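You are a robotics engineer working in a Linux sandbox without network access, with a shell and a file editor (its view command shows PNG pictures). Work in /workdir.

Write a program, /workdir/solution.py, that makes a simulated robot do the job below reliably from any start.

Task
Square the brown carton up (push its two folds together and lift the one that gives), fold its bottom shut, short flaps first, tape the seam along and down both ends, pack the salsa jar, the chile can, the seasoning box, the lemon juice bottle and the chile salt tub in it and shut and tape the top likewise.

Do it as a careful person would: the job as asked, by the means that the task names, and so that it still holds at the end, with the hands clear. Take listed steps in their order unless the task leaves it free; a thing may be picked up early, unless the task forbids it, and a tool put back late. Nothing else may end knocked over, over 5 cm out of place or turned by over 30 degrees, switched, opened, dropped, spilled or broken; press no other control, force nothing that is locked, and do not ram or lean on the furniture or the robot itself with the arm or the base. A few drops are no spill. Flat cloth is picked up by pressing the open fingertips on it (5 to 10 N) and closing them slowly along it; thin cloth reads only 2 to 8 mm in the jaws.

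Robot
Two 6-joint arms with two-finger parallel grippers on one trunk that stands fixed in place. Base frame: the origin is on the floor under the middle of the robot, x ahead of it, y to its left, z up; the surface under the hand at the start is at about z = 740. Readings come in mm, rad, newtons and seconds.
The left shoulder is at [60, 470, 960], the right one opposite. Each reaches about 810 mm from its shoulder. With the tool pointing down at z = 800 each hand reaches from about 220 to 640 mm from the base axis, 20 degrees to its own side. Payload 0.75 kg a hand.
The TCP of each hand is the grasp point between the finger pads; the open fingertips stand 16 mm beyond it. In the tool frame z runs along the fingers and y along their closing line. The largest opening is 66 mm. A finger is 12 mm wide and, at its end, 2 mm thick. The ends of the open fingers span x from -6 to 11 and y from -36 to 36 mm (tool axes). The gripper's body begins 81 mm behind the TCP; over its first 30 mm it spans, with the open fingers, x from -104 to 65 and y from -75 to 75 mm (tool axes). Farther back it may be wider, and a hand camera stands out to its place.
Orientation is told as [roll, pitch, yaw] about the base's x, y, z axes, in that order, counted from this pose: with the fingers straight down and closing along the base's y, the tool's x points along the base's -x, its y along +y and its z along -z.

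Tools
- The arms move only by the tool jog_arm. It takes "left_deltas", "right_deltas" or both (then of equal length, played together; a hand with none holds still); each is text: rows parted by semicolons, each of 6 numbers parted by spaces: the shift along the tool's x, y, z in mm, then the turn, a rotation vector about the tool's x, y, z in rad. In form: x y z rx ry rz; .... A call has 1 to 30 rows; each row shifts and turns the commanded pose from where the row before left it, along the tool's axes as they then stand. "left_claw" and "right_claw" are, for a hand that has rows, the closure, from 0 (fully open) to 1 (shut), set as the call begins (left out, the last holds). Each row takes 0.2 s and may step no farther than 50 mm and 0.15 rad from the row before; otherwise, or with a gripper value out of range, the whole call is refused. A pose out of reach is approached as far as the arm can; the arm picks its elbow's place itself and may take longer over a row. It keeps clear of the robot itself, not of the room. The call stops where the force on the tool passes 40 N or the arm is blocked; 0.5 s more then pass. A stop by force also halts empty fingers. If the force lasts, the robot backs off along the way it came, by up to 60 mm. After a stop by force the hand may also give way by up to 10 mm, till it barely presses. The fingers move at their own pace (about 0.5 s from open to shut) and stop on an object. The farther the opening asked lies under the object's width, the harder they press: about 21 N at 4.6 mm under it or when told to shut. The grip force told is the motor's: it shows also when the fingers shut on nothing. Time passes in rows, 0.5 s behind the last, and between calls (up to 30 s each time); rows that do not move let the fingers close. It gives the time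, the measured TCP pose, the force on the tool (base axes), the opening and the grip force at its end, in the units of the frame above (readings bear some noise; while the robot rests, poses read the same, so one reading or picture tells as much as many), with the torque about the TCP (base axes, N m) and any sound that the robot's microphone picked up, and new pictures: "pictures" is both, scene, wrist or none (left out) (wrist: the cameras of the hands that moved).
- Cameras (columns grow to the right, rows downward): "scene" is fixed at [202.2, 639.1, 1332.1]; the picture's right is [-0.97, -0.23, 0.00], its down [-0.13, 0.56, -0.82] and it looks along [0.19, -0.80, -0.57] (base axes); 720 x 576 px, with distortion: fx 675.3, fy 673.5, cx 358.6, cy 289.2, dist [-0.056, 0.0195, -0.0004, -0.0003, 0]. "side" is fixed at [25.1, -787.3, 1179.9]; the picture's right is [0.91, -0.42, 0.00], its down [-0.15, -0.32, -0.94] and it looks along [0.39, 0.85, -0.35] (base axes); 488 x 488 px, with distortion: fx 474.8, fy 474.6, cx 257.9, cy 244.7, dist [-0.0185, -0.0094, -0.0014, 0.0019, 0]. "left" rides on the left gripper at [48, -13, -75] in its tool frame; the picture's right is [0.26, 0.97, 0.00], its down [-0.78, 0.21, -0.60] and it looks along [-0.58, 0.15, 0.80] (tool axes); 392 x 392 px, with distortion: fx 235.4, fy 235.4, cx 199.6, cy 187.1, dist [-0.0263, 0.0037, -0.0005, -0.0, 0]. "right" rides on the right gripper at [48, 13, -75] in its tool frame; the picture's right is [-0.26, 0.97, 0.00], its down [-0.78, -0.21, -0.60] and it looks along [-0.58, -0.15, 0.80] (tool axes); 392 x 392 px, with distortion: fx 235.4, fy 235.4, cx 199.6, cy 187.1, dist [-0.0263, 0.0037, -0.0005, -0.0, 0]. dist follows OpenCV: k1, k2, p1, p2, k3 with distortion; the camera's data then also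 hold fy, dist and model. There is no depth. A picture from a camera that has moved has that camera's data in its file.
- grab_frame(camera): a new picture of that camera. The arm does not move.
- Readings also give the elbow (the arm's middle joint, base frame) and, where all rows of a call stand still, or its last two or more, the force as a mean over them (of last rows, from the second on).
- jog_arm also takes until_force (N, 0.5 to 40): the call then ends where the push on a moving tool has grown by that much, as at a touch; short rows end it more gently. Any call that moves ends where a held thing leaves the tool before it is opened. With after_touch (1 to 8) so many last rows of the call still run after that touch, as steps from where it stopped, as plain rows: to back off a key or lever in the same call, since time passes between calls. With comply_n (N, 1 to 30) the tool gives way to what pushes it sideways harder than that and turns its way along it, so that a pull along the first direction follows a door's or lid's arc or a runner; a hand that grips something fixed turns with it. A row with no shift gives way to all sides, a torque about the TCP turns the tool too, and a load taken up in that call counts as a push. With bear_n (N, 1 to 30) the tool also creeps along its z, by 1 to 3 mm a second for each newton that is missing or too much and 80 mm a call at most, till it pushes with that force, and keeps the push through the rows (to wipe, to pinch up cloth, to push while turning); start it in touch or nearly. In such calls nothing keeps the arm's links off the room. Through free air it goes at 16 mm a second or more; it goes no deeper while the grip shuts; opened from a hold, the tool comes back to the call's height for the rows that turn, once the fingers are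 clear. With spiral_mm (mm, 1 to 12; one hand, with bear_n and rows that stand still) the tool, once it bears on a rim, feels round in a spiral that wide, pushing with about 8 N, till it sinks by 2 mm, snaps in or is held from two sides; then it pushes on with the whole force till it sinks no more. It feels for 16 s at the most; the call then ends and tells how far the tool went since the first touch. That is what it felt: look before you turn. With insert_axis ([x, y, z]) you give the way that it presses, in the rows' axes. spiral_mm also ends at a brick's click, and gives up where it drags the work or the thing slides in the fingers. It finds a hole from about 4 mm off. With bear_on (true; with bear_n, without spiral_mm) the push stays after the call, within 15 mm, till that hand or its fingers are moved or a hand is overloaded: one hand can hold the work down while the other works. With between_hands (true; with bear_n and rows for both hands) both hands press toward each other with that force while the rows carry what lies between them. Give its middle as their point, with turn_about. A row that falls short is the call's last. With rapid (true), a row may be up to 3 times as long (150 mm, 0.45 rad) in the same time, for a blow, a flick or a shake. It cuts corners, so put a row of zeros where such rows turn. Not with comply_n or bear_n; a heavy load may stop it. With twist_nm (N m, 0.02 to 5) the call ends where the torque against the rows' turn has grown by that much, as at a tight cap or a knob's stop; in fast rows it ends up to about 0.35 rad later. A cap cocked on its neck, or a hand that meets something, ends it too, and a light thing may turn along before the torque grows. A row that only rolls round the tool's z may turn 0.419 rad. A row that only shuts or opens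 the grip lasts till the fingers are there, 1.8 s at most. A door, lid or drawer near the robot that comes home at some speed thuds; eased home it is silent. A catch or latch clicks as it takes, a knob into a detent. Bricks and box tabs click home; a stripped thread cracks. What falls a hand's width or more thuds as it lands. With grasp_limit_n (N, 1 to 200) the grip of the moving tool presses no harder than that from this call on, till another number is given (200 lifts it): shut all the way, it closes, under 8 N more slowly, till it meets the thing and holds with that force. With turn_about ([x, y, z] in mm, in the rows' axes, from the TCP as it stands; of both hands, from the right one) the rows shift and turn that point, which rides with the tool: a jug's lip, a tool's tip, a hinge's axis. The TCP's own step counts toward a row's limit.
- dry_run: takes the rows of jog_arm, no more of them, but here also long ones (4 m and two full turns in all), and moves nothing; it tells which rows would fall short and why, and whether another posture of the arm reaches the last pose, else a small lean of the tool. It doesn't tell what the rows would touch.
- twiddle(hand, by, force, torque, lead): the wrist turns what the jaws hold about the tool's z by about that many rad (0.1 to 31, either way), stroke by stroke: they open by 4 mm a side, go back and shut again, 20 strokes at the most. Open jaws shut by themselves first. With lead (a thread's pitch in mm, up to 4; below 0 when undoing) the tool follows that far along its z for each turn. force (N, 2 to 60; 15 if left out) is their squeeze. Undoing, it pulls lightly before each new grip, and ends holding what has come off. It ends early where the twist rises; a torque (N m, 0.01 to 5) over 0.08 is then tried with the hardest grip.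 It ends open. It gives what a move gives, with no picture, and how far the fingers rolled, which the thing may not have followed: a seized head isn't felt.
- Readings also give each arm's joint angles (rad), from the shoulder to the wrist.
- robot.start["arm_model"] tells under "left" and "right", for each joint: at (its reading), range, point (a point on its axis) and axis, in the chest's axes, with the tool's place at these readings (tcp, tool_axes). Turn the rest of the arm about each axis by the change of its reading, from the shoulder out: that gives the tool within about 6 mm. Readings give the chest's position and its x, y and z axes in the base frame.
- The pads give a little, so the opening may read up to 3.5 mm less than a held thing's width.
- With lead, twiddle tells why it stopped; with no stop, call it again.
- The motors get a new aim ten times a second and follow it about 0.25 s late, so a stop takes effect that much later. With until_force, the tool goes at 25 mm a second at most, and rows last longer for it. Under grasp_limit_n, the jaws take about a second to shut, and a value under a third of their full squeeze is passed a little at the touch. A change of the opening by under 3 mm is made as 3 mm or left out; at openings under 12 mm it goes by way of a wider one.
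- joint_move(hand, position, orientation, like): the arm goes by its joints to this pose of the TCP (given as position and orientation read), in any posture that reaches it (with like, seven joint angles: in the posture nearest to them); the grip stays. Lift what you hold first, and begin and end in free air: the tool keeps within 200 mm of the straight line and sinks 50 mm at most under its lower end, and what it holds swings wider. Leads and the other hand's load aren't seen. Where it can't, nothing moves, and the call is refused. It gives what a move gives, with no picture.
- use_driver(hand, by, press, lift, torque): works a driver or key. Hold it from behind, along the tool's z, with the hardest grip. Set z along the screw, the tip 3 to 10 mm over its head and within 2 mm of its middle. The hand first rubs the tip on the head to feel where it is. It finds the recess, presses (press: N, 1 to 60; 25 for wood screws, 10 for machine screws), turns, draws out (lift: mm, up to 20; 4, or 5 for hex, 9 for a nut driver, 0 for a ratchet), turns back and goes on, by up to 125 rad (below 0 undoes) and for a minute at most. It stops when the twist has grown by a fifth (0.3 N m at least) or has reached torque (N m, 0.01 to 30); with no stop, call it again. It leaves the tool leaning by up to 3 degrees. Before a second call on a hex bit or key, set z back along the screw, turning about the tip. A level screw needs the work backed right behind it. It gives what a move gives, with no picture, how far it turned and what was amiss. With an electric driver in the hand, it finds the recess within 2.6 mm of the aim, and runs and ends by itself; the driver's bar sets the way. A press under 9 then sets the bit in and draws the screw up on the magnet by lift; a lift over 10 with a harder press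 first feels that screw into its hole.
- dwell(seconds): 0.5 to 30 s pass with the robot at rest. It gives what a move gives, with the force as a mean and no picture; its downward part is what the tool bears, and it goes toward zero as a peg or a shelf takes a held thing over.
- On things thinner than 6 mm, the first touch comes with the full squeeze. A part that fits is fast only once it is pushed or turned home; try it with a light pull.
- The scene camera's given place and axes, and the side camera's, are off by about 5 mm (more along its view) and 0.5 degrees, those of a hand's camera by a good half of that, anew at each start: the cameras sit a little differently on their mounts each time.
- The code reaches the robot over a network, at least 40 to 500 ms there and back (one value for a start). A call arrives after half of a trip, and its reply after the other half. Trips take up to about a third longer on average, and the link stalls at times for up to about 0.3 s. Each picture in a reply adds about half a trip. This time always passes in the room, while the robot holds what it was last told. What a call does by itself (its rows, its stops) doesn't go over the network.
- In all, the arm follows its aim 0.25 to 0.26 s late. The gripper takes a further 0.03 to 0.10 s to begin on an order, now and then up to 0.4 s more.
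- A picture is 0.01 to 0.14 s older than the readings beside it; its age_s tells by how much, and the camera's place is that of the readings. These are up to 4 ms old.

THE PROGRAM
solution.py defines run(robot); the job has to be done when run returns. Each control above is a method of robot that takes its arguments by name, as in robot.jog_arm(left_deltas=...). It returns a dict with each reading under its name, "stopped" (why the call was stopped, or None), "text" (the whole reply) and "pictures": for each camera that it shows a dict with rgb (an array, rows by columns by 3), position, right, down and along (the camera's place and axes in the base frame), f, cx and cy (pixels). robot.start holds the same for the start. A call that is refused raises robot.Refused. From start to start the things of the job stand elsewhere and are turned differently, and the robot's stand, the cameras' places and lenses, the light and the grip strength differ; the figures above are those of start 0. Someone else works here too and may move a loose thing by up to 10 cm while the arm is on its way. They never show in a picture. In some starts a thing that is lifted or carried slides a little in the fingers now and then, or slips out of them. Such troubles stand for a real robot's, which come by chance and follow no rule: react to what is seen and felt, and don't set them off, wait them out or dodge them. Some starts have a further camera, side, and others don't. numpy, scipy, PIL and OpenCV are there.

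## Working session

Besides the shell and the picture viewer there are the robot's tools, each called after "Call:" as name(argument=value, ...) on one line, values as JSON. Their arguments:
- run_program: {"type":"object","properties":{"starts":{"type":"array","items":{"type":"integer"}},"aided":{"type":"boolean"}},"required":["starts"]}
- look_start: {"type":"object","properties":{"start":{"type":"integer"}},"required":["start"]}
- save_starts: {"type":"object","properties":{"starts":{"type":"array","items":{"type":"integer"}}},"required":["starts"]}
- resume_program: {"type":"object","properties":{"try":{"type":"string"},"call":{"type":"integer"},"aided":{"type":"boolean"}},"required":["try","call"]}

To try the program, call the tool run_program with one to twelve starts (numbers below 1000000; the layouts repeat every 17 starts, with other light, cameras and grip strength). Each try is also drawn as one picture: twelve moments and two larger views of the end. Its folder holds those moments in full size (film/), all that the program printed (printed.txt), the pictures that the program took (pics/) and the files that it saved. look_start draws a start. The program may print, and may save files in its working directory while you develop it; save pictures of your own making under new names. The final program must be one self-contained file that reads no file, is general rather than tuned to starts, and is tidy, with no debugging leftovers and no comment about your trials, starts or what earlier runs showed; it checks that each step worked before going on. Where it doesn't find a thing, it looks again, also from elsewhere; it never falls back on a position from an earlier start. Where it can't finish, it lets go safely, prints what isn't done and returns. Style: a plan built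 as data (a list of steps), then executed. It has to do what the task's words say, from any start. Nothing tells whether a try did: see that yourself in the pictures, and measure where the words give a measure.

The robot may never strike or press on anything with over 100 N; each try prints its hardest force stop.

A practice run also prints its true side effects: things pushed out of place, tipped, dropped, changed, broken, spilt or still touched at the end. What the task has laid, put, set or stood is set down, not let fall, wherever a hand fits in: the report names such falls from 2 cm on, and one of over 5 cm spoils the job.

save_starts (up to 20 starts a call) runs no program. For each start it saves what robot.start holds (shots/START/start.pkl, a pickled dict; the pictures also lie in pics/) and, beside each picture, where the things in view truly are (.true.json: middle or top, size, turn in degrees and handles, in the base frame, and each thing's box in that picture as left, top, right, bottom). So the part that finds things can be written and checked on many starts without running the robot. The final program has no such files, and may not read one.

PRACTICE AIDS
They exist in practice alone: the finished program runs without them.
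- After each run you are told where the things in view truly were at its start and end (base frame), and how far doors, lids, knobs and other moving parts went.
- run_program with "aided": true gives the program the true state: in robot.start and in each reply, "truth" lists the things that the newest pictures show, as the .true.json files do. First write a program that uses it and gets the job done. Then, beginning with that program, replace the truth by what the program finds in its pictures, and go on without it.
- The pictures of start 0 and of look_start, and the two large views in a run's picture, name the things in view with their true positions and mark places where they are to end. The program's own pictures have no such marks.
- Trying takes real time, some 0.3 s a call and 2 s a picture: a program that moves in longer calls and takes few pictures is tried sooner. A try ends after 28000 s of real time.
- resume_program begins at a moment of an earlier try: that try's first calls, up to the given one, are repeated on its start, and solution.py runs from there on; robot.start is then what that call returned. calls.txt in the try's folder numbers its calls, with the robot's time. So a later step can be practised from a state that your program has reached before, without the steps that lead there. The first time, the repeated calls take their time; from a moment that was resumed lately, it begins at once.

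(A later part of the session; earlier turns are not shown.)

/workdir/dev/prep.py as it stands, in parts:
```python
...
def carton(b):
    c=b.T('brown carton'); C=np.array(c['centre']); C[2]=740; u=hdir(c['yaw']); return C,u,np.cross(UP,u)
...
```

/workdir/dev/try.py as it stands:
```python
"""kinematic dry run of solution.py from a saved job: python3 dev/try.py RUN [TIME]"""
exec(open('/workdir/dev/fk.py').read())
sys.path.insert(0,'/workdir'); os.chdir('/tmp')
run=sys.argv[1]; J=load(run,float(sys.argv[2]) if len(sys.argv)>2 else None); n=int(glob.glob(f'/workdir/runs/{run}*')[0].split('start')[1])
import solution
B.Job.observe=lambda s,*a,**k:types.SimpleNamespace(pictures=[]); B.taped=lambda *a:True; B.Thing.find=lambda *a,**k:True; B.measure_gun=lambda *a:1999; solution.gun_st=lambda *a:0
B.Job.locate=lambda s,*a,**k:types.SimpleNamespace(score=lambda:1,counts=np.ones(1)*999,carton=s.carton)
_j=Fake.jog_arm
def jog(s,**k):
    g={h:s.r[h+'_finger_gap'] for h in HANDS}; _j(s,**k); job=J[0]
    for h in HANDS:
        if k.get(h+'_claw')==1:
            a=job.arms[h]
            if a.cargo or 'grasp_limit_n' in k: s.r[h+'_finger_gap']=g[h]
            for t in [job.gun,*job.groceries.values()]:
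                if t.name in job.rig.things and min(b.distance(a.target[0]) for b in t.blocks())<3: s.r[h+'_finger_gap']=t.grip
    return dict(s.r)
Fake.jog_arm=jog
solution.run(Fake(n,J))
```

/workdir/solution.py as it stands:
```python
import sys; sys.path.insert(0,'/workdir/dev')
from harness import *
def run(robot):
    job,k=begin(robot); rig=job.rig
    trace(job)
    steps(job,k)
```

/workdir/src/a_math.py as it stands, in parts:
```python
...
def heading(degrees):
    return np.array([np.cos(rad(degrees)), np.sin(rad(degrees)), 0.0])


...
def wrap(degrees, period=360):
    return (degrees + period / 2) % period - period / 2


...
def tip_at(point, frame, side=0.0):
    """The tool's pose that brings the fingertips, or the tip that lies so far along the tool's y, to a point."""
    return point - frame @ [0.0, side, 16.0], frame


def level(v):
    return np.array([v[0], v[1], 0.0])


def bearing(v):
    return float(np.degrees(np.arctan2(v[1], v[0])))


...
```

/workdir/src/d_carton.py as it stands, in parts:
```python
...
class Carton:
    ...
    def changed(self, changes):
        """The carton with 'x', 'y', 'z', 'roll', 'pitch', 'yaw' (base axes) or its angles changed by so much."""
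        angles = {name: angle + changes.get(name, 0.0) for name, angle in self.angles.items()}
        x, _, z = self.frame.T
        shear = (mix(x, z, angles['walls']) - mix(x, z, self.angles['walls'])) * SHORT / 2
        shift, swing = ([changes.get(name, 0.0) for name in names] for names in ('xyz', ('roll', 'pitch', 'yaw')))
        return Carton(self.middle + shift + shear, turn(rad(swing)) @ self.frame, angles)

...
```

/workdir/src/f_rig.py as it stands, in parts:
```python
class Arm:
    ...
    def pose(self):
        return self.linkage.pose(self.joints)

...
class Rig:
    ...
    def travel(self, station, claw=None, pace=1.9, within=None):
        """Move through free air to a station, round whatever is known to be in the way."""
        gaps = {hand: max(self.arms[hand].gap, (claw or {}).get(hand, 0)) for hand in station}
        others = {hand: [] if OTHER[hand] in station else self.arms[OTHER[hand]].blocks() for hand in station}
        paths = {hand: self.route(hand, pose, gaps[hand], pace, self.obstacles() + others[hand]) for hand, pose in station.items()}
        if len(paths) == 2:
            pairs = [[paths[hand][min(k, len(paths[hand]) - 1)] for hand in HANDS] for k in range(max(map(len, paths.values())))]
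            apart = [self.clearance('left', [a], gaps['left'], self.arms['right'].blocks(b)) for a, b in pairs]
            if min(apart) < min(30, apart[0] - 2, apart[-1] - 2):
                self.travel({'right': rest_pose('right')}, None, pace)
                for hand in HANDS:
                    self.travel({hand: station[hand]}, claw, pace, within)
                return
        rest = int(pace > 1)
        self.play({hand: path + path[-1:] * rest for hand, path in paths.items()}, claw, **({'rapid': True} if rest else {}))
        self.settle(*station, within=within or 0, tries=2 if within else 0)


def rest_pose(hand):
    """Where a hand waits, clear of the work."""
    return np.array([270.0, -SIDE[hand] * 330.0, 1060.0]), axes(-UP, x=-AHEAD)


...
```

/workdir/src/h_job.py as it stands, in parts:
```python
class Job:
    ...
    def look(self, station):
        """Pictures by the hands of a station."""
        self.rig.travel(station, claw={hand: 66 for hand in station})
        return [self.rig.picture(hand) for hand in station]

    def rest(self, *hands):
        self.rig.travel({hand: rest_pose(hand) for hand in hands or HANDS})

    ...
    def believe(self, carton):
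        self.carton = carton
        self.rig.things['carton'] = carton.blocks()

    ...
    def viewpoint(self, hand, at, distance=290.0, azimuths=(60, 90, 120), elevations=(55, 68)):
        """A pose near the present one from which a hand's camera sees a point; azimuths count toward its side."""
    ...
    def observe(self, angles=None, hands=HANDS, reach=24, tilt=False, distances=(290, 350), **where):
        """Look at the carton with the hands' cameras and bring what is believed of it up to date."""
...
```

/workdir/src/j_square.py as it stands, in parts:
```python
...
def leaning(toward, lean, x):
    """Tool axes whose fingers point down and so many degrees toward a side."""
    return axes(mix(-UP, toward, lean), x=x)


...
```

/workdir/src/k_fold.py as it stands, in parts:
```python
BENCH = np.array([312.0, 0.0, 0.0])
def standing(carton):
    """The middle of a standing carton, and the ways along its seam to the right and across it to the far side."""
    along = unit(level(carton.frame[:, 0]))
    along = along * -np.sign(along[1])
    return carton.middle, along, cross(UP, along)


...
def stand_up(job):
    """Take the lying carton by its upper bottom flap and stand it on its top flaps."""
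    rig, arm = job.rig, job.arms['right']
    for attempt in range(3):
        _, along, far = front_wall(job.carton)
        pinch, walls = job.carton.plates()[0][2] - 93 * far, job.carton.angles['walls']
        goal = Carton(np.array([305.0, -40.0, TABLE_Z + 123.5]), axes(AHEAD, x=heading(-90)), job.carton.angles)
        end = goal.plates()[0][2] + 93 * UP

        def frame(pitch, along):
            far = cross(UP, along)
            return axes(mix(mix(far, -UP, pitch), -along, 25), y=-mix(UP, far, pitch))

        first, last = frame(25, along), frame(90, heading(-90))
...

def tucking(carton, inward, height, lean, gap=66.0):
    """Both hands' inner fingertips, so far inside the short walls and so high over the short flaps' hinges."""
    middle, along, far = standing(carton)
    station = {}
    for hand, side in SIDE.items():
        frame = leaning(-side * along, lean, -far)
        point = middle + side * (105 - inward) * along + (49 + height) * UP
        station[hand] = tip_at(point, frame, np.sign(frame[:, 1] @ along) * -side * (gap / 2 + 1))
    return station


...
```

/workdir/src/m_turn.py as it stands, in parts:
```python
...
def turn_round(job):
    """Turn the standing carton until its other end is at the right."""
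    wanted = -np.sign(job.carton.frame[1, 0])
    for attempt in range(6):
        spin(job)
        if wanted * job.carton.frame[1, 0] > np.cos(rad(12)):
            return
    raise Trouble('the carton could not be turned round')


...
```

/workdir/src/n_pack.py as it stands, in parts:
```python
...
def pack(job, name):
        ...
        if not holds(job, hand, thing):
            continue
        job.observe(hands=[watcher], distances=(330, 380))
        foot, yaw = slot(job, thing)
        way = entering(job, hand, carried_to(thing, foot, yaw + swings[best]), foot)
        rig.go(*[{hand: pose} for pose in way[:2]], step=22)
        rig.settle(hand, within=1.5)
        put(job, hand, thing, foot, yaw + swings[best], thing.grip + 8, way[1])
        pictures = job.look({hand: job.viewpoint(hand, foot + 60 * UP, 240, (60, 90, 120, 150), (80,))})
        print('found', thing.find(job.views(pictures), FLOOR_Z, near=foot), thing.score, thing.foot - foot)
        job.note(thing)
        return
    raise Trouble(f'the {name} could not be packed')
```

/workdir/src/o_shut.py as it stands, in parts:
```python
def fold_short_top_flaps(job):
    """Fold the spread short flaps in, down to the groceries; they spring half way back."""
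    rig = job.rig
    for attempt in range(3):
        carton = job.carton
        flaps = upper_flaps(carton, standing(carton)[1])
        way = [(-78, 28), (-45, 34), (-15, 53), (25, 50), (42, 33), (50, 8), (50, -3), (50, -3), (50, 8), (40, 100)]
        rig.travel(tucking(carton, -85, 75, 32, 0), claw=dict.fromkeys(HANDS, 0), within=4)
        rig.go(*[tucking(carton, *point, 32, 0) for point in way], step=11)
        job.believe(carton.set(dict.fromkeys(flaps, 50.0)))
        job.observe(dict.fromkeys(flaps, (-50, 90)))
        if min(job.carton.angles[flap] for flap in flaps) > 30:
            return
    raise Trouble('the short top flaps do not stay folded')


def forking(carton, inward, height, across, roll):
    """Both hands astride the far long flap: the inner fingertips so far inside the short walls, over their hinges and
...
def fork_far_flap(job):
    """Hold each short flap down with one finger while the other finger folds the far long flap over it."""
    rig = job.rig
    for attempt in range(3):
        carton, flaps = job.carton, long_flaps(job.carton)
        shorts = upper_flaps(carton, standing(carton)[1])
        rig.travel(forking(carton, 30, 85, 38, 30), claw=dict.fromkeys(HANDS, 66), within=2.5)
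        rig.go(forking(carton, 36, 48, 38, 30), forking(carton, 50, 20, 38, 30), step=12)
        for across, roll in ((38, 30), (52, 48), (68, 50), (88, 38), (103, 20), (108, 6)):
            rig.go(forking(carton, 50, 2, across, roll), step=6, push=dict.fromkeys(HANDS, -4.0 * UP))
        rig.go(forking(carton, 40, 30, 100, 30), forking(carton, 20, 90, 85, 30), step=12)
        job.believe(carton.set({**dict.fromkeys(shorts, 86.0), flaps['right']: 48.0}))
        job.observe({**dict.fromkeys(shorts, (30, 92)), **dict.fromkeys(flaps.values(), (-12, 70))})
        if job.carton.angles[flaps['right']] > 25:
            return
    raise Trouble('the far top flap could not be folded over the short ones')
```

```bash
cd /workdir && python3 - <<'E'
p='/workdir/src/f_rig.py'; s=open(p).read()
s=s.replace("""                self.travel({'right': rest_pose('right')}, None, pace)
                for hand in HANDS:
""","""                outer = max(HANDS, key=lambda hand: -SIDE[hand] * self.arms[hand].pose[0][1])
                self.travel({outer: rest_pose(outer)}, None, pace)
                for hand in (OTHER[outer], outer):
""")
open(p,'w').write(s)
p='/workdir/src/n_pack.py'; s=open(p).read()
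s=s.replace("""        pictures = job.look({hand: job.viewpoint(hand, foot""","""        job.rest(watcher)
        pictures = job.look({hand: job.viewpoint(hand, foot""")
open(p,'w').write(s)
E
timeout 300 python3 dev/try.py 099 828.5 | grep -v "belief" | cut -c1-250 | head -50
```

```text
  L9 t=22  |l tip 311,60,951 d-1,0,-6 F1,-1,1 g0 |r tip 304,-71,948 d-1,-1,-3 F1,1,1 g0
== 21 fold the short top flaps (22s, cpu 0) t=21.9 t=22  |l tip 311,60,951 d-1,0,-6 F1,-1,1 g0 |r tip 304,-71,948 d-1,-1,-3 F1,1,1 g0
  L37 t=29  |l tip 371,34,882 d-0,2,-2 F1,-1,1 g66 |r tip 366,-52,882 d-1,-3,-2 F1,1,1 g66
  L39 t=30  |l tip 368,37,855 d2,-1,6 F1,-1,1 g66 |r tip 362,-55,855 d3,1,6 F1,1,1 g66
  L39 t=32  |l tip 348,33,868 d2,-1,1 F1,-1,1 g66 |r tip 342,-49,868 d2,0,1 F1,1,1 g66
  L39 t=34  |l tip 331,34,868 d2,-1,1 F1,-1,1 g66 |r tip 326,-47,868 d2,0,1 F1,1,1 g66
  L39 t=36  |l tip 316,38,864 d2,-1,1 F1,-1,1 g66 |r tip 310,-50,864 d2,0,1 F1,1,1 g66
  L39 t=38  |l tip 307,44,857 d1,-1,1 F1,-1,1 g66 |r tip 300,-54,857 d3,0,0 F1,1,1 g66
  L39 t=39  |l tip 304,49,846 d2,-2,5 F1,-1,1 g66 |r tip 296,-60,846 d2,1,5 F1,1,1 g66
  L40 t=43  |l tip 326,68,956 d-1,1,-6 F1,-1,1 g66 |r tip 317,-80,957 d-1,-1,-7 F1,1,1 g66
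== 22 fold the far top flap over them (21s, cpu 0) t=42.59999999999998 t=43  |l tip 326,68,956 d-1,1,-6 F1,-1,1 g66 |r tip 317,-80,957 d-1,-1,-7 F1,1,1 g66
  L139 t=48  |l tip 232,6,907 d-1,1,-2 F1,-1,1 g0 |r tip 340,-15,892 d1,-1,0 F1,1,1 g0
  L143 t=51  |l tip 232,6,907 d-1,1,-2 F1,-1,1 g0 |r tip 315,-16,861 d12,1,14 F1,1,1 g0
  L143 t=53  |l tip 269,12,904 d-20,-6,0 F1,-1,1 g0 |r tip 318,-19,842 d4,4,14 F1,1,1 g0
  L143 t=55  |l tip 283,12,890 d-15,-7,5 F1,-1,1 g0 |r tip 318,-19,842 d4,4,14 F1,1,1 g0
  L143 t=57  |l tip 289,10,875 d-10,-6,8 F1,-1,1 g0 |r tip 318,-19,842 d4,4,14 F1,1,1 g0
  L143 t=59  |l tip 291,9,859 d-4,-5,10 F1,-1,1 g0 |r tip 318,-19,842 d4,4,14 F1,1,1 g0
  L143 t=60  |l tip 288,7,844 d2,-4,12 F1,-1,1 g0 |r tip 318,-19,842 d4,4,14 F1,1,1 g0
  L145 t=63  |l tip 256,4,938 d-0,1,-7 F1,-1,1 g0 |r tip 358,-16,939 d-1,-1,-7 F1,1,1 g0
== 23 fold the long top flaps (20s, cpu 0) t=62.599999999999966 t=63  |l tip 256,4,938 d-0,1,-7 F1,-1,1 g0 |r tip 358,-16,939 d-1,-1,-7 F1,1,1 g0
  L48 t=68  |l tip 256,4,938 d-0,1,-7 F1,-1,1 g0 |r tip 267,-308,800 d0,0,0 F1,1,1 g66
  L50 t=69  |l tip 256,4,938 d-0,1,-7 F1,-1,1 g0 |r tip 267,-308,752 d0,-0,0 F1,1,1 g66
  L72 t=75  |l tip 256,4,938 d-0,1,-7 F1,-1,1 g0 |r tip 368,-300,971 d-1,0,-2 F1,1,1 g20
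  L73 t=78  |l tip 256,4,938 d-0,1,-7 F1,-1,1 g0
  L163 t=94  |l tip 310,66,880 d1,-0,3 F1,-1,1 g66
  L164 t=96  |l tip 303,75,834 d7,-8,22 F1,-1,1 g66
  L149 t=98  |l tip 303,75,834 d7,-8,22 F1,-1,1 g66
  L124 t=102  |l tip 303,75,834 d7,-8,22 F1,-1,1 g66
  L124 t=104  |l tip 303,75,834 d7,-8,22 F1,-1,1 g66
  L124 t=106  |l tip 303,75,834 d7,-8,22 F1,-1,1 g66
  L124 t=109  |l tip 303,75,834 d7,-8,22 F1,-1,1 g66
  L124 t=112  |l tip 303,75,834 d7,-8,22 F1,-1,1 g66
  L124 t=114  |l tip 303,75,834 d7,-8,22 F1,-1,1 g66
  L124 t=117  |l tip 303,75,834 d7,-8,22 F1,-1,1 g66
  L124 t=120  |l tip 303,75,834 d7,-8,22 F1,-1,1 g66 |r tip 289,-339,971 d1,-0,0 F1,1,1 g20
  L124 t=122  |l tip 303,75,834 d7,-8,22 F1,-1,1 g66 |r tip 286,-313,947 d3,-5,-2 F1,1,1 g20
  L124 t=124  |l tip 303,75,834 d7,-8,22 F1,-1,1 g66 |r tip 290,-301,943 d3,-5,-2 F1,1,1 g20
  L124 t=126  |l tip 303,75,834 d7,-8,22 F1,-1,1 g66 |r tip 291,-301,931 d3,-5,-2 F1,1,1 g20
  L124 t=130  |l tip 303,75,834 d7,-8,22 F1,-1,1 g66 |r tip 296,-259,991 d1,-4,-4 F1,1,1 g20
  L124 t=134  |l tip 303,75,834 d7,-8,22 F1,-1,1 g66
  L162 t=137  |l tip 303,75,834 d7,-8,22 F1,-1,1 g66
  L191 t=139  |l tip 311,65,918 d-0,1,-1 F1,-1,1 g66
  L91 t=145  |l tip 311,65,918 d-0,1,-1 F1,-1,1 g66 |r tip 369,-300,953 d1,1,-1 F1,1,1 g20
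  L92 t=150  |l tip 311,65,918 d-0,1,-1 F1,-1,1 g66 |r tip 253,-311,791 d1,1,1 F1,1,1 g20
  L93 t=151  |l tip 311,65,918 d-0,1,-1 F1,-1,1 g66 |r tip 248,-311,761 d1,1,0 F1,1,1 g20
  L97 t=154  |l tip 311,65,918 d-0,1,-1 F1,-1,1 g66 |r tip 249,-310,842 d0,-0,-1 F1,1,1 g66
== 24 tape half of the top (97s, cpu 0) t=159.2000000000002 t=159  |r tip 249,-258,997 d1,1,1 F1,1,1 g66
  L15 t=164  |l tip 412,78,818 d1,-1,1 F1,-1,1 g0 |r tip 199,-89,818 d1,1,1 F1,1,1 g0
  L16 t=170  |l tip 222,78,819 d1,0,0 F1,-1,1 g0 |r tip 401,-78,819 d0,-0,0 F1,1,1 g0
  L20 t=173  |l tip 223,102,894 d0,-0,-2 F1,-1,1 g0 |r tip 402,-102,894 d-1,1,-2 F1,1,1 g0
```

Call:
resume_program(try="099_start7", call=489, aided=true)

```text
start 7: the program ran to its end; ended at 1097 s after 188 calls; force stops 0; side effects: kit carton is still touched; kit carton back is still touched; picture: runs/100_start7/film.png
truly, at the start (base frame, mm): brown carton middle [315.0, 75.0, 742.0], turned -90.0 degrees; salsa jar middle [417.0, 287.0, 778.0], turned 28.0 degrees; brown carton inside top [268.0, 75.0, 813.0], turned -90.0 degrees; chile can middle [499.0, 32.0, 770.0], turned 83.0 degrees; seasoning box middle [526.0, 219.0, 779.0], turned 67.0 degrees; lemon juice bottle middle [474.0, -83.0, 782.0], turned -48.0 degrees; chile salt tub middle [490.0, -160.0, 781.0], turned -90.0 degrees; brown carton back wall middle [315.0, -65.0, 751.0], turned to 178.0 degrees (shut 90.0, open 0.0); brown carton back top flap middle [404.0, -65.0, 751.0], turned to 0.0 degrees (shut 90.0, open 0.0); brown carton back bottom flap middle [226.0, -65.0, 751.0], turned to 0.0 degrees (shut 90.0, open 0.0); red tape gun middle [356.0, -283.0, 769.0], turned 5.0 degrees; brown carton front top flap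 middle [404.0, 75.0, 742.0], turned to 0.0 degrees (shut 90.0, open 0.0); brown carton left wall middle [315.0, 110.0, 748.0], turned to 2.0 degrees (shut 90.0, open 0.0); brown carton left top flap middle [400.0, 110.0, 748.0], turned to 0.0 degrees (shut 90.0, open 0.0); brown carton front bottom flap middle [226.0, 75.0, 742.0], turned to 0.0 degrees (shut 90.0, open 0.0); brown carton left bottom flap middle [230.0, 110.0, 748.0], turned to 0.0 degrees (shut 90.0, open 0.0)
truly, at the end (base frame, mm): brown carton middle [212.0, 14.0, 795.0], turned 110.0 degrees; chile can middle [327.0, 12.0, 777.0], turned -58.0 degrees; brown carton left wall middle [315.0, -58.0, 795.0], turned to 87.2 degrees (shut 90.0, open 0.0); brown carton right top flap middle [255.0, 109.0, 844.0], turned to 90.0 degrees (shut 90.0, open 0.0); brown carton left top flap middle [301.0, -26.0, 844.0], turned to 90.0 degrees (shut 90.0, open 0.0); brown carton right wall middle [241.0, 142.0, 795.0], turned to 87.2 degrees (shut 90.0, open 0.0); brown carton back wall middle [344.0, 70.0, 795.0], turned to 92.8 degrees (shut 90.0, open 0.0); brown carton back top flap middle [311.0, 57.0, 848.0], turned to 90.3 degrees (shut 90.0, open 0.0); brown carton front top flap middle [245.0, 26.0, 848.0], turned to 89.9 degrees (shut 90.0, open 0.0); red tape gun middle [360.0, -284.0, 769.0], turned 5.0 degrees; carton leaflet middle [669.0, 5.0, 873.0], turned -90.0 degrees; white pit collar middle [441.0, 530.0, 749.0], turned -90.0 degrees; press lever middle [399.0, -513.0, 751.0], turned -90.0 degrees
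truly, parts that move: brown carton back wall turns from 90 (shut) to 0 (open) degrees: 178 at the start, 92.7 to 178 on the way, 92.8 at the end; brown carton back top flap turns from 90 (shut) to 0 (open) degrees: 0 at the start, -0.2 to 90.3 on the way, 90.3 at the end; brown carton back bottom flap turns from 90 (shut) to 0 (open) degrees: 0 at the start, 0 to 90.3 on the way, 90 at the end; brown carton front top flap turns from 90 (shut) to 0 (open) degrees: 0 at the start, 0 to 89.9 on the way, 89.9 at the end; brown carton left wall turns from 90 (shut) to 0 (open) degrees: 2 at the start, 2 to 87.3 on the way, 87.2 at the end; brown carton left top flap turns from 90 (shut) to 0 (open) degrees: 0 at the start, -47.1 to 93.5 on the way, 90 at the end; brown carton front bottom flap turns from 90 (shut) to 0 (open) degrees: 0 at the start, 0 to 90.4 on the way, 90 at the end; brown carton left bottom flap turns from 90 (shut) to 0 (open) degrees: 0 at the start, 0 to 91.3 on the way, 89.7 at the end
 RT=90 can 286,-34,777 box 248,12,782 bottle 212,-53,789 |l tip 239,78,922 d-1,1,-5 F2,-3,-5 g66 |r tip 373,-298,957 d-3,-1,-6 F5,4,-1 g22
  L92 t=1074 C 178,7,795 y91 t90 a=87 BT=90 FT=90 LT=90 RT=90 can 286,-34,777 box 248,12,782 bottle 212,-53,789 |l tip 240,77,924 d-2,1,-7 F2,-4,-5 g66 |r tip 261,-308,795 d-5,-1,-3 F2,1,3 g22
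  L93 t=1076 C 178,7,795 y91 t90 a=87 BT=90 FT=90 LT=90 RT=90 can 286,-34,777 box 248,12,782 bottle 212,-53,789 |l tip 240,77,925 d-2,1,-8 F2,-3,-4 g66 |r tip 255,-309,763 d-4,-2,-2 F2,1,4 g22
  L97 t=1079 C 178,7,795 y91 t90 a=87 BT=90 FT=90 LT=90 RT=90 can 286,-34,777 box 248,12,782 bottle 212,-53,789 |l tip 240,78,924 d-2,1,-7 F2,-3,-3 g66 |r tip 255,-308,846 d-4,-2,-4 F1,1,-7 g66
taped [70. 70. 72. 72. 73. 74. 76. 74. 73. 73. 69. 70. 62. 68. 53. 64. 49. 65. 61. 56. 52. 55. 51. 52.]
== 24 tape half of the top (113s, cpu 2) t=1085.1 t=1085 C 178,7,795 y91 t90 a=87 BT=90 FT=90 LT=90 RT=90 can 286,-34,777 |r tip 235,-252,999 d1,0,-1 F9,3,-0 g66
   belief C 168,4,797 y90 up [ 0.  1. -0.] a=89 BB=90 BT=90 FB=90 FT=90 LB=91 LT=81 RB=92 RT=88
   1091.1 right hand out of reach, approached as far as the arm can: row 4 (row 4: the arm would meet the robot's body; short by 16.0 mm and 0.017 rad)
  L15 t=1091 C 178,7,795 y91 t90 a=87 BT=90 FT=90 LT=90 RT=90 can 286,-34,777 |l tip 342,99,817 d-1,-3,2 F0,0,4 g0 |r tip 139,-86,831 d-1,2,-12 F1,-1,5 g0
  STOP 1096.6 stopped in row 21 (left hand): the arm was blocked (hand on something outside); the commanded pose is now the measured one
FAILED 25 turn the carton round
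m_turn.py", line 29, in turn_round / spin(job) / m_turn.py", line 16, in spin / rig.go(*[pushers(share, 6 + 10 * (1 - share)) for share in np.linspace(0, 1, 7)], step=10) / File "/workdir/dev/harness.py", line 79, in g / r=go(s,*a,**k); truth(job,'  L%d'%[f.lineno for f in traceback.extract_stack() if 'f_rig' not in f.filename][-2],cam); return r / f_rig.py", line 175, in go / return self.play(paths, **options) / f_rig.py", line 142, in play / require('until_force' in options, f'the arm was stopped: {stopped}') / raise Trouble(trouble) / built.Trouble: the arm was stopped: stopped in row 21 (left hand): the arm was blocked (hand on something outside); the commanded pose is now the meas / 
 t=1097 C 212,14,795 y110 t90 a=87 BT=90 FT=90 LT=90 RT=90 can 327,12,777 |l tip 322,152,825 d0,0,0 F-2,4,0 g0 |r tip 301,-114,829 d0,0,0 F8,7,-4 g0
   belief C 168,4,797 y90 up [ 0.  1. -0.] a=89 BB=90 BT=90 FB=90 FT=90 LB=91 LT=81 RB=92 RT=88
```

```bash
cd /workdir && sed -E 's/ (jar|can|box|bottle|tub) [0-9,-]+//g; s/ t90//; s/ a=87//' runs/100_start7/printed.txt | head -48 | cut -c1-170; grep -n jog runs/100_start7/calls.txt | awk '{print $1,$2}' | sed 's/^[0-9]*://' | awk '$2>825 && $2<1000' | tr '\n' ';'
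```

```text
state 099_start7/job_00828.5.npy 0.4
  L9 t=849 C 242,2,795 y87 LT=38 RT=38 |l tip 307,66,939 d4,-6,7 F0,-1,-6 g0 |r tip 301,-73,943 d1,1,2 F0,2,-7 g0
== 21 fold the short top flaps (23s, cpu 1) t=851.1 t=851 C 242,2,795 y87 LT=38 RT=38
   belief C 230,1,797 y86 up [ 0.  1. -0.] a=89 BB=90 FB=90 FT=3 LB=91 LT=37 RB=92 RT=38
  L37 t=860 C 242,2,795 y87 LT=68 RT=69 |l tip 369,42,881 d-3,-2,-1 F-6,6,5 g66 |r tip 362,-51,882 d-2,1,-2 F-6,-6,5 g66
  L39 t=863 C 242,2,795 y87 LT=91 RT=96 |l tip 367,42,857 d-1,-2,5 F-0,1,6 g66 |r tip 361,-51,860 d-1,0,2 F1,1,7 g66
  L39 t=865 C 237,4,795 y86 BT=11 LT=93 RT=96 |l tip 355,41,862 d-9,-5,7 F11,-7,-2 g66 |r tip 347,-49,864 d-7,5,5 F9,6,-4 g66
  L39 t=867 C 222,7,795 y85 BT=12 LT=94 RT=96 |l tip 340,43,863 d-12,-6,6 F12,-6,-2 g66 |r tip 333,-47,865 d-9,4,4 F9,6,-3 g66
  L39 t=869 C 206,8,795 y86 BT=6 LT=92 RT=93 |l tip 324,45,862 d-10,-4,3 F9,-6,-2 g66 |r tip 316,-48,862 d-8,3,3 F9,6,-3 g66
  L39 t=872 C 203,7,795 y86 BT=6 LT=88 RT=91 |l tip 314,49,857 d-10,-2,1 F8,-5,0 g66 |r tip 306,-52,859 d-8,3,-1 F7,7,-5 g66
  L39 t=874 C 202,7,795 y86 BT=5 LT=90 RT=90 |l tip 311,53,852 d-10,-1,-1 F6,-3,7 g66 |r tip 303,-56,850 d-8,2,1 F3,3,7 g66
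  L40 t=877 C 194,8,795 y86 LT=52 RT=86 |l tip 322,72,947 d-1,1,3 F0,-2,-7 g66 |r tip 311,-77,950 d1,-1,0 F0,2,-7 g66
  L37 t=895 C 194,8,795 y86 LT=69 RT=85 |l tip 322,42,883 d0,2,-3 F-6,6,3 g66 |r tip 318,-46,880 d-2,-0,0 F-6,-7,4 g66
  L39 t=897 C 194,8,795 y86 LT=93 RT=93 |l tip 319,44,860 d3,-0,2 F-0,-0,6 g66 |r tip 317,-47,858 d-1,1,4 F-1,1,5 g65
  L39 t=899 C 189,9,795 y86 BT=8 LT=93 RT=96 |l tip 308,48,862 d-6,-7,6 F10,-6,-5 g66 |r tip 302,-43,865 d-6,3,4 F9,7,-5 g66
  L39 t=901 C 180,9,795 y87 BT=11 LT=90 RT=96 |l tip 297,50,864 d-12,-8,6 F12,-5,-5 g66 |r tip 291,-44,868 d-12,6,1 F10,7,-4 g66
  L39 t=903 C 177,9,795 y89 BT=18 LT=85 RT=90 |l tip 283,51,865 d-13,-5,0 F10,-6,-1 g66 |r tip 279,-45,868 d-14,5,-3 F8,7,-1 g66
  L39 t=906 C 177,9,795 y89 BT=29 LT=83 RT=88 |l tip 271,52,862 d-10,-1,-5 F11,-8,2 g66 |r tip 268,-46,863 d-14,2,-6 F5,3,8 g66
  L39 t=908 C 177,9,795 y89 BT=36 LT=82 RT=88 |l tip 270,54,863 d-13,2,-11 F8,-8,10 g66 |r tip 267,-47,862 d-17,-2,-11 F8,8,9 g66
  L40 t=911 C 176,9,795 y90 BT=14 LT=68 RT=88 |l tip 276,76,950 d1,1,0 F1,-2,-6 g66 |r tip 268,-72,950 d-1,-0,0 F1,2,-7 g66
  L37 t=920 C 176,9,795 y90 BT=14 LT=70 RT=88 |l tip 300,53,882 d0,2,-2 F-4,7,3 g66 |r tip 298,-33,880 d2,-3,0 F-5,-7,4 g66
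  L39 t=923 C 176,9,795 y90 BT=14 LT=93 RT=92 |l tip 298,54,860 d3,0,1 F-1,-1,6 g66 |r tip 297,-34,858 d3,-2,4 F1,1,6 g66
  L39 t=925 C 176,9,795 y90 BT=19 LT=91 RT=93 |l tip 284,53,865 d-4,-3,4 F7,-7,-3 g66 |r tip 282,-33,866 d-3,2,2 F8,6,-5 g66
  L39 t=927 C 176,9,795 y90 BT=30 LT=90 RT=92 |l tip 274,54,867 d-11,-5,3 F9,-5,-3 g66 |r tip 272,-35,868 d-9,5,1 F10,6,-4 g66
  L39 t=929 C 176,9,795 y90 BT=42 LT=87 RT=90 |l tip 258,54,865 d-10,-2,0 F8,-6,-3 g66 |r tip 255,-36,866 d-7,3,-1 F7,7,-3 g66
  L39 t=932 C 176,9,795 y90 BT=64 LT=87 RT=89 |l tip 243,57,861 d-5,1,-3 F2,-3,4 g66 |r tip 240,-39,861 d-2,-0,-3 F2,3,4 g66
  L39 t=934 C 176,9,795 y90 BT=86 LT=89 RT=90 |l tip 237,62,851 d-2,0,0 F1,-2,7 g66 |r tip 234,-44,851 d1,1,0 F1,2,7 g66
  L40 t=937 C 176,9,795 y90 BT=41 LT=83 RT=88 |l tip 257,85,950 d-4,-0,0 F0,-3,-7 g66 |r tip 250,-63,951 d3,-3,-1 F-1,2,-6 g66
== 22 fold the far top flap over them (88s, cpu 7) t=939.5 t=940 C 176,9,795 y90 BT=40 LT=83 RT=88
   belief C 168,7,797 y90 up [ 0.  1. -0.] a=89 BB=90 BT=39 FB=90 FT=13 LB=91 LT=81 RB=92 RT=88
  L139 t=948 C 178,6,795 y91 BT=40 LT=82 RT=88 |l tip 163,15,911 d11,2,-5 F-7,12,6 g0 |r tip 282,3,898 d0,-2,-1 F3,3,2 g0
  L143 t=951 C 178,6,795 y91 BT=72 FT=4 LT=88 RT=89 |l tip 166,15,911 d8,2,-6 F-4,6,5 g0 |r tip 263,-1,869 d-0,2,6 F4,1,5 g0
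  L143 t=953 C 178,6,795 y91 BT=89 FT=16 LT=90 RT=90 |l tip 181,16,909 d0,1,-5 F-6,2,5 g0 |r tip 257,-3,850 d-1,3,6 F1,-0,5 g0
  L143 t=956 C 178,6,795 y91 BT=89 FT=36 LT=90 RT=90 |l tip 199,17,894 d1,1,1 F-8,4,6 g0 |r tip 257,-3,850 d-1,3,6 F2,2,6 g0
  L143 t=958 C 178,6,795 y91 BT=89 FT=49 LT=90 RT=90 |l tip 203,17,881 d9,1,2 F-7,6,6 g0 |r tip 258,-3,850 d-1,3,6 F2,0,5 g0
  L143 t=960 C 178,6,795 y91 BT=90 FT=58 LT=90 RT=90 |l tip 207,13,875 d13,4,-4 F-7,7,16 g0 |r tip 259,-3,849 d-2,4,7 F3,1,4 g0
  L143 t=962 C 178,6,795 y91 BT=90 FT=87 LT=90 RT=90 |l tip 211,17,852 d12,1,4 F-2,-3,8 g0 |r tip 259,-4,849 d-3,4,7 F1,-2,5 g0
  L145 t=965 C 178,6,795 y91 BT=52 FT=44 LT=88 RT=89 |l tip 185,18,930 d4,-1,1 F1,-1,-8 g0 |r tip 291,1,929 d1,-0,2 F0,2,-7 g0
== 23 fold the long top flaps (32s, cpu 1) t=972.0 t=972 C 178,6,795 y91 BT=52 FT=44 LT=88 RT=89
   belief C 168,6,797 y90 up [ 0.  1. -0.] a=89 BB=90 BT=52 FB=90 FT=47 LB=91 LT=81 RB=92 RT=88
  L48 t=978 C 178,6,795 y91 BT=52 FT=44 LT=88 RT=89 |r tip 263,-305,802 d-2,-2,-2 F1,0,4 g66
  L50 t=983 C 178,6,795 y91 BT=52 FT=44 LT=88 RT=89 |r tip 261,-306,750 d1,0,2 F2,0,5 g66
  L72 t=990 C 178,6,795 y91 BT=52 FT=44 LT=88 RT=89 |r tip 356,-295,965 d4,-2,4 F-9,-4,-6 g22
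  L73 t=992 C 178,6,795 y91 BT=52 FT=44 LT=88 RT=89
  L163 t=1012 C 178,6,795 y91 BT=52 FT=45 LT=88 RT=89 |l tip 239,79,887 d-1,-0,-4 F1,-0,4 g66
  L164 t=1015 C 178,6,795 y91 BT=88 FT=85 LT=90 RT=90 |l tip 236,80,853 d2,-2,4 F3,-4,14 g65
  L149 t=1017 C 178,6,795 y91 BT=88 FT=86 LT=90 RT=90 |l tip 236,80,853 d2,-2,4 F2,-5,13 g65
  L124 t=1021 C 178,6,795 y91 BT=90 FT=90 LT=90 RT=90 |l tip 235,81,851 d2,-2,6 F2,-5,10 g66
487 825.8;489 828.4;490 832.5;491 836.9;492 838.0;493 839.9;494 847.0;495 848.9;497 851.1;501 856.0;502 857.1;503 858.2;504 860.5;506 863.0;508 865.3;510 867.3;512 869.4;514 871.6;516 873.7;518 877.3;520 879.6;523 882.7;528 890.1;529 891.3;530 892.3;531 894.6;533 896.9;535 899.1;537 901.2;539 903.3;541 905.5;543 907.6;545 911.2;547 913.5;550 917.0;551 918.2;552 920.5;554 922.7;556 924.9;558 927.1;560 929.4;562 931.6;564 933.6;566 937.3;568 939.5;572 943.8;573 944.9;574 945.9;575 948.0;577 950.6;579 953.4;581 955.8;583 958.2;585 960.4;587 962.4;589 965.0;591 968.0;592 969.8;593 972.0;597 976.3;599 978.4;601 980.0;602 981.1;603 982.8;605 985.2;606 990.0;608 992.5;610 995.0;611 996.5;612 999.8;
```

View /workdir/runs/100_start7/film.png

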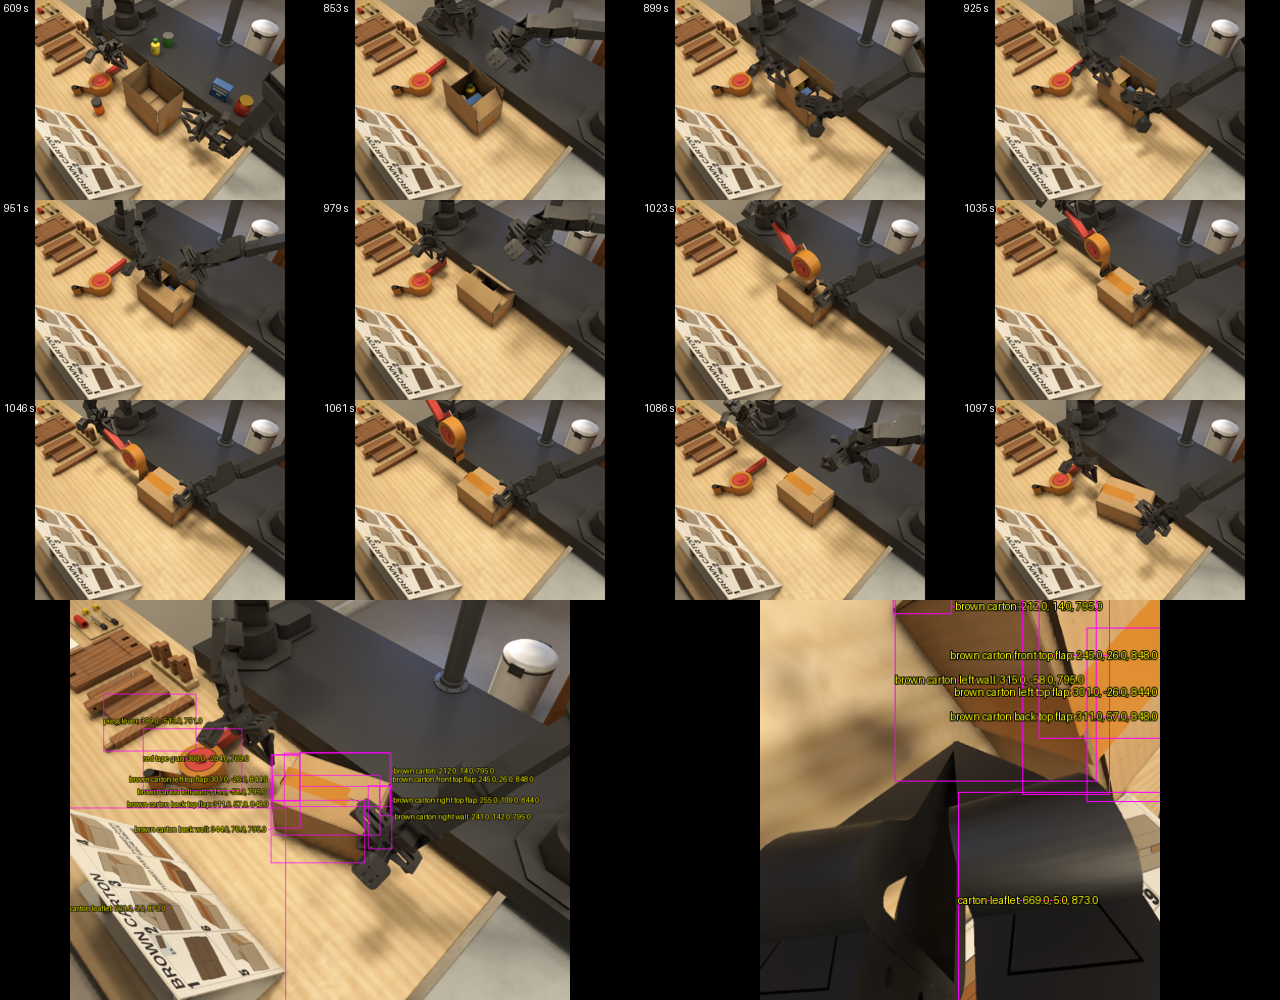

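```bash
cd /workdir && python3 - <<'E'
p='/workdir/src/o_shut.py'; s=open(p).read()
a=s.index("        rig.travel(forking(carton, 30, 85"); b=s.index("        job.believe(carton.set({**dict.fromkeys(shorts, 86")
s=s[:a]+'''        rig.travel(forking(carton, 5, 82, 51, 8), claw=dict.fromkeys(HANDS, 66), within=2.5)
        rig.go(forking(carton, 24, 42, 51, 8), forking(carton, 38, 22, 51, 8), step=12)
        for height, across, roll in ((1, 51, 12), (1, 51, 45), (1, 52, 68), (11, 72, 52), (8, 96, 35), (6, 111, 15), (1, 112, 4)):
            rig.go(forking(carton, 44, height, across, roll), step=7, push=dict.fromkeys(HANDS, -4.0 * UP))
        rig.go(forking(carton, 36, 32, 100, 30), forking(carton, 20, 90, 85, 30), step=12)
'''+s[b:]
s=s.replace("for flap in flaps) > 30:","for flap in flaps) > 22:").replace("dict.fromkeys(flaps, 50.0)","dict.fromkeys(flaps, 38.0)")
s=s.replace("""    for attempt in range(3):
        carton""","""    for attempt in range(3):
        centre(job)
        carton""")
open(p,'w').write(s)
p='/workdir/src/k_fold.py'; s=open(p).read()
s=s.replace('''def tucking(''','''def centre(job):
    """If the standing carton has strayed, take it between the fingertips and slide it back to the bench."""
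    rig = job.rig
    for attempt in range(2):
        carton, (middle, along, _) = job.carton, standing(job.carton)
        shift, swing = level(BENCH - middle), wrap(-90 - bearing(along))
        if np.abs(shift / [22, 45, 1]).max() < 1 and abs(swing) < 9:
            return

        def pushers(share, off, height=28.0):
            way = heading(bearing(along) + swing * share)
            return {hand: tip_at(middle + shift * share + SIDE[hand] * (110 + off) * way + height * UP,
                                 leaning(-SIDE[hand] * way, 66, -AHEAD)) for hand in HANDS}

        rig.travel(pushers(0, 70, 60), claw=dict.fromkeys(HANDS, 0))
        rig.go(pushers(0, 14, 32), step=16)
        rig.go(pushers(0, -6), pushers(0, -6), pushers(0.5, -6), pushers(1, -6), step=8,
               push={hand: -5.0 * SIDE[hand] * along for hand in HANDS})
        rig.go(pushers(1, 16, 32), pushers(1, 70, 70), step=16)
        job.believe(carton.changed({'yaw': swing, 'x': shift[0], 'y': shift[1]}))
        job.observe()


def tucking(''')
open(p,'w').write(s)
p='/workdir/src/m_turn.py'; s=open(p).read()
s=s.replace("""    wanted = -np.sign(job.carton.frame[1, 0])
""","""    centre(job)
    wanted = -np.sign(job.carton.frame[1, 0])
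""")
open(p,'w').write(s)
E
timeout 300 python3 dev/try.py 100 851.1 | grep "==\|FAIL\|Trouble\|line" | cut -c1-250; timeout 300 python3 dev/try.py 100 1085.1 | grep -v "belief" | cut -c1-250 | head -12
```

```text
== 22 fold the far top flap over them (23s, cpu 0) t=22.6 t=23  |l tip 323,71,958 d-2,1,-7 F1,-1,1 g66 |r tip 314,-75,961 d-2,-2,-10 F1,1,1 g66
== 23 fold the long top flaps (21s, cpu 0) t=43.499999999999986 t=43  |l tip 252,7,940 d-1,3,-9 F1,-1,1 g0 |r tip 354,-13,937 d-1,0,-6 F1,1,1 g0
== 24 tape half of the top (98s, cpu 0) t=141.00000000000014 t=141  |r tip 244,-253,996 d1,1,1 F1,1,1 g66
== 25 turn the carton round (26s, cpu 0) t=167.00000000000017 t=167  |l tip 258,137,894 d-0,0,-2 F1,-1,1 g0 |r tip 367,-137,893 d-1,0,-1 F1,1,1 g0
== 26 tape the other half of the top (94s, cpu 0) t=260.8000000000003 t=261  |r tip 257,-252,997 d0,1,1 F1,1,1 g66
  L67 t=6  |l tip 240,127,830 d-1,3,-1 F1,-1,1 g0 |r tip 245,-115,831 d-4,-4,-2 F1,1,1 g0
  L68 t=10  |l tip 311,98,828 d1,5,-3 F1,-1,1 g0 |r tip 313,-98,829 d-1,-6,-4 F1,1,1 g0
  L70 t=12  |l tip 312,180,872 d-0,-0,-5 F1,-1,1 g0 |r tip 312,-181,871 d-0,1,-4 F1,1,1 g0
  L15 t=17  |l tip 414,89,819 d0,0,0 F1,-1,1 g0 |r tip 210,-89,819 d0,0,0 F1,1,1 g0
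  L16 t=23  |l tip 225,74,822 d-2,3,-3 F1,-1,1 g0 |r tip 405,-75,823 d-4,-2,-4 F1,1,1 g0
  L20 t=25  |l tip 227,99,902 d-4,3,-10 F1,-1,1 g0 |r tip 407,-102,904 d-6,-0,-12 F1,1,1 g0
  L15 t=29  |l tip 446,59,817 d2,-1,2 F1,-1,1 g0 |r tip 176,-59,814 d1,1,5 F1,1,1 g0
  L16 t=35  |l tip 256,113,824 d2,0,-5 F1,-1,1 g0 |r tip 370,-112,818 d-4,-1,1 F1,1,1 g0
  L20 t=38  |l tip 259,136,899 d-1,1,-7 F1,-1,1 g0 |r tip 371,-135,898 d-5,-1,-5 F1,1,1 g0
== 25 turn the carton round (38s, cpu 0) t=37.8 t=38  |l tip 259,136,899 d-1,1,-7 F1,-1,1 g0 |r tip 371,-135,898 d-5,-1,-5 F1,1,1 g0
  L48 t=42  |l tip 259,136,899 d-1,1,-7 F1,-1,1 g0 |r tip 258,-312,797 d1,1,3 F1,1,1 g66
  L50 t=46  |l tip 259,136,899 d-1,1,-7 F1,-1,1 g0 |r tip 259,-311,752 d0,0,0 F1,1,1 g66
```

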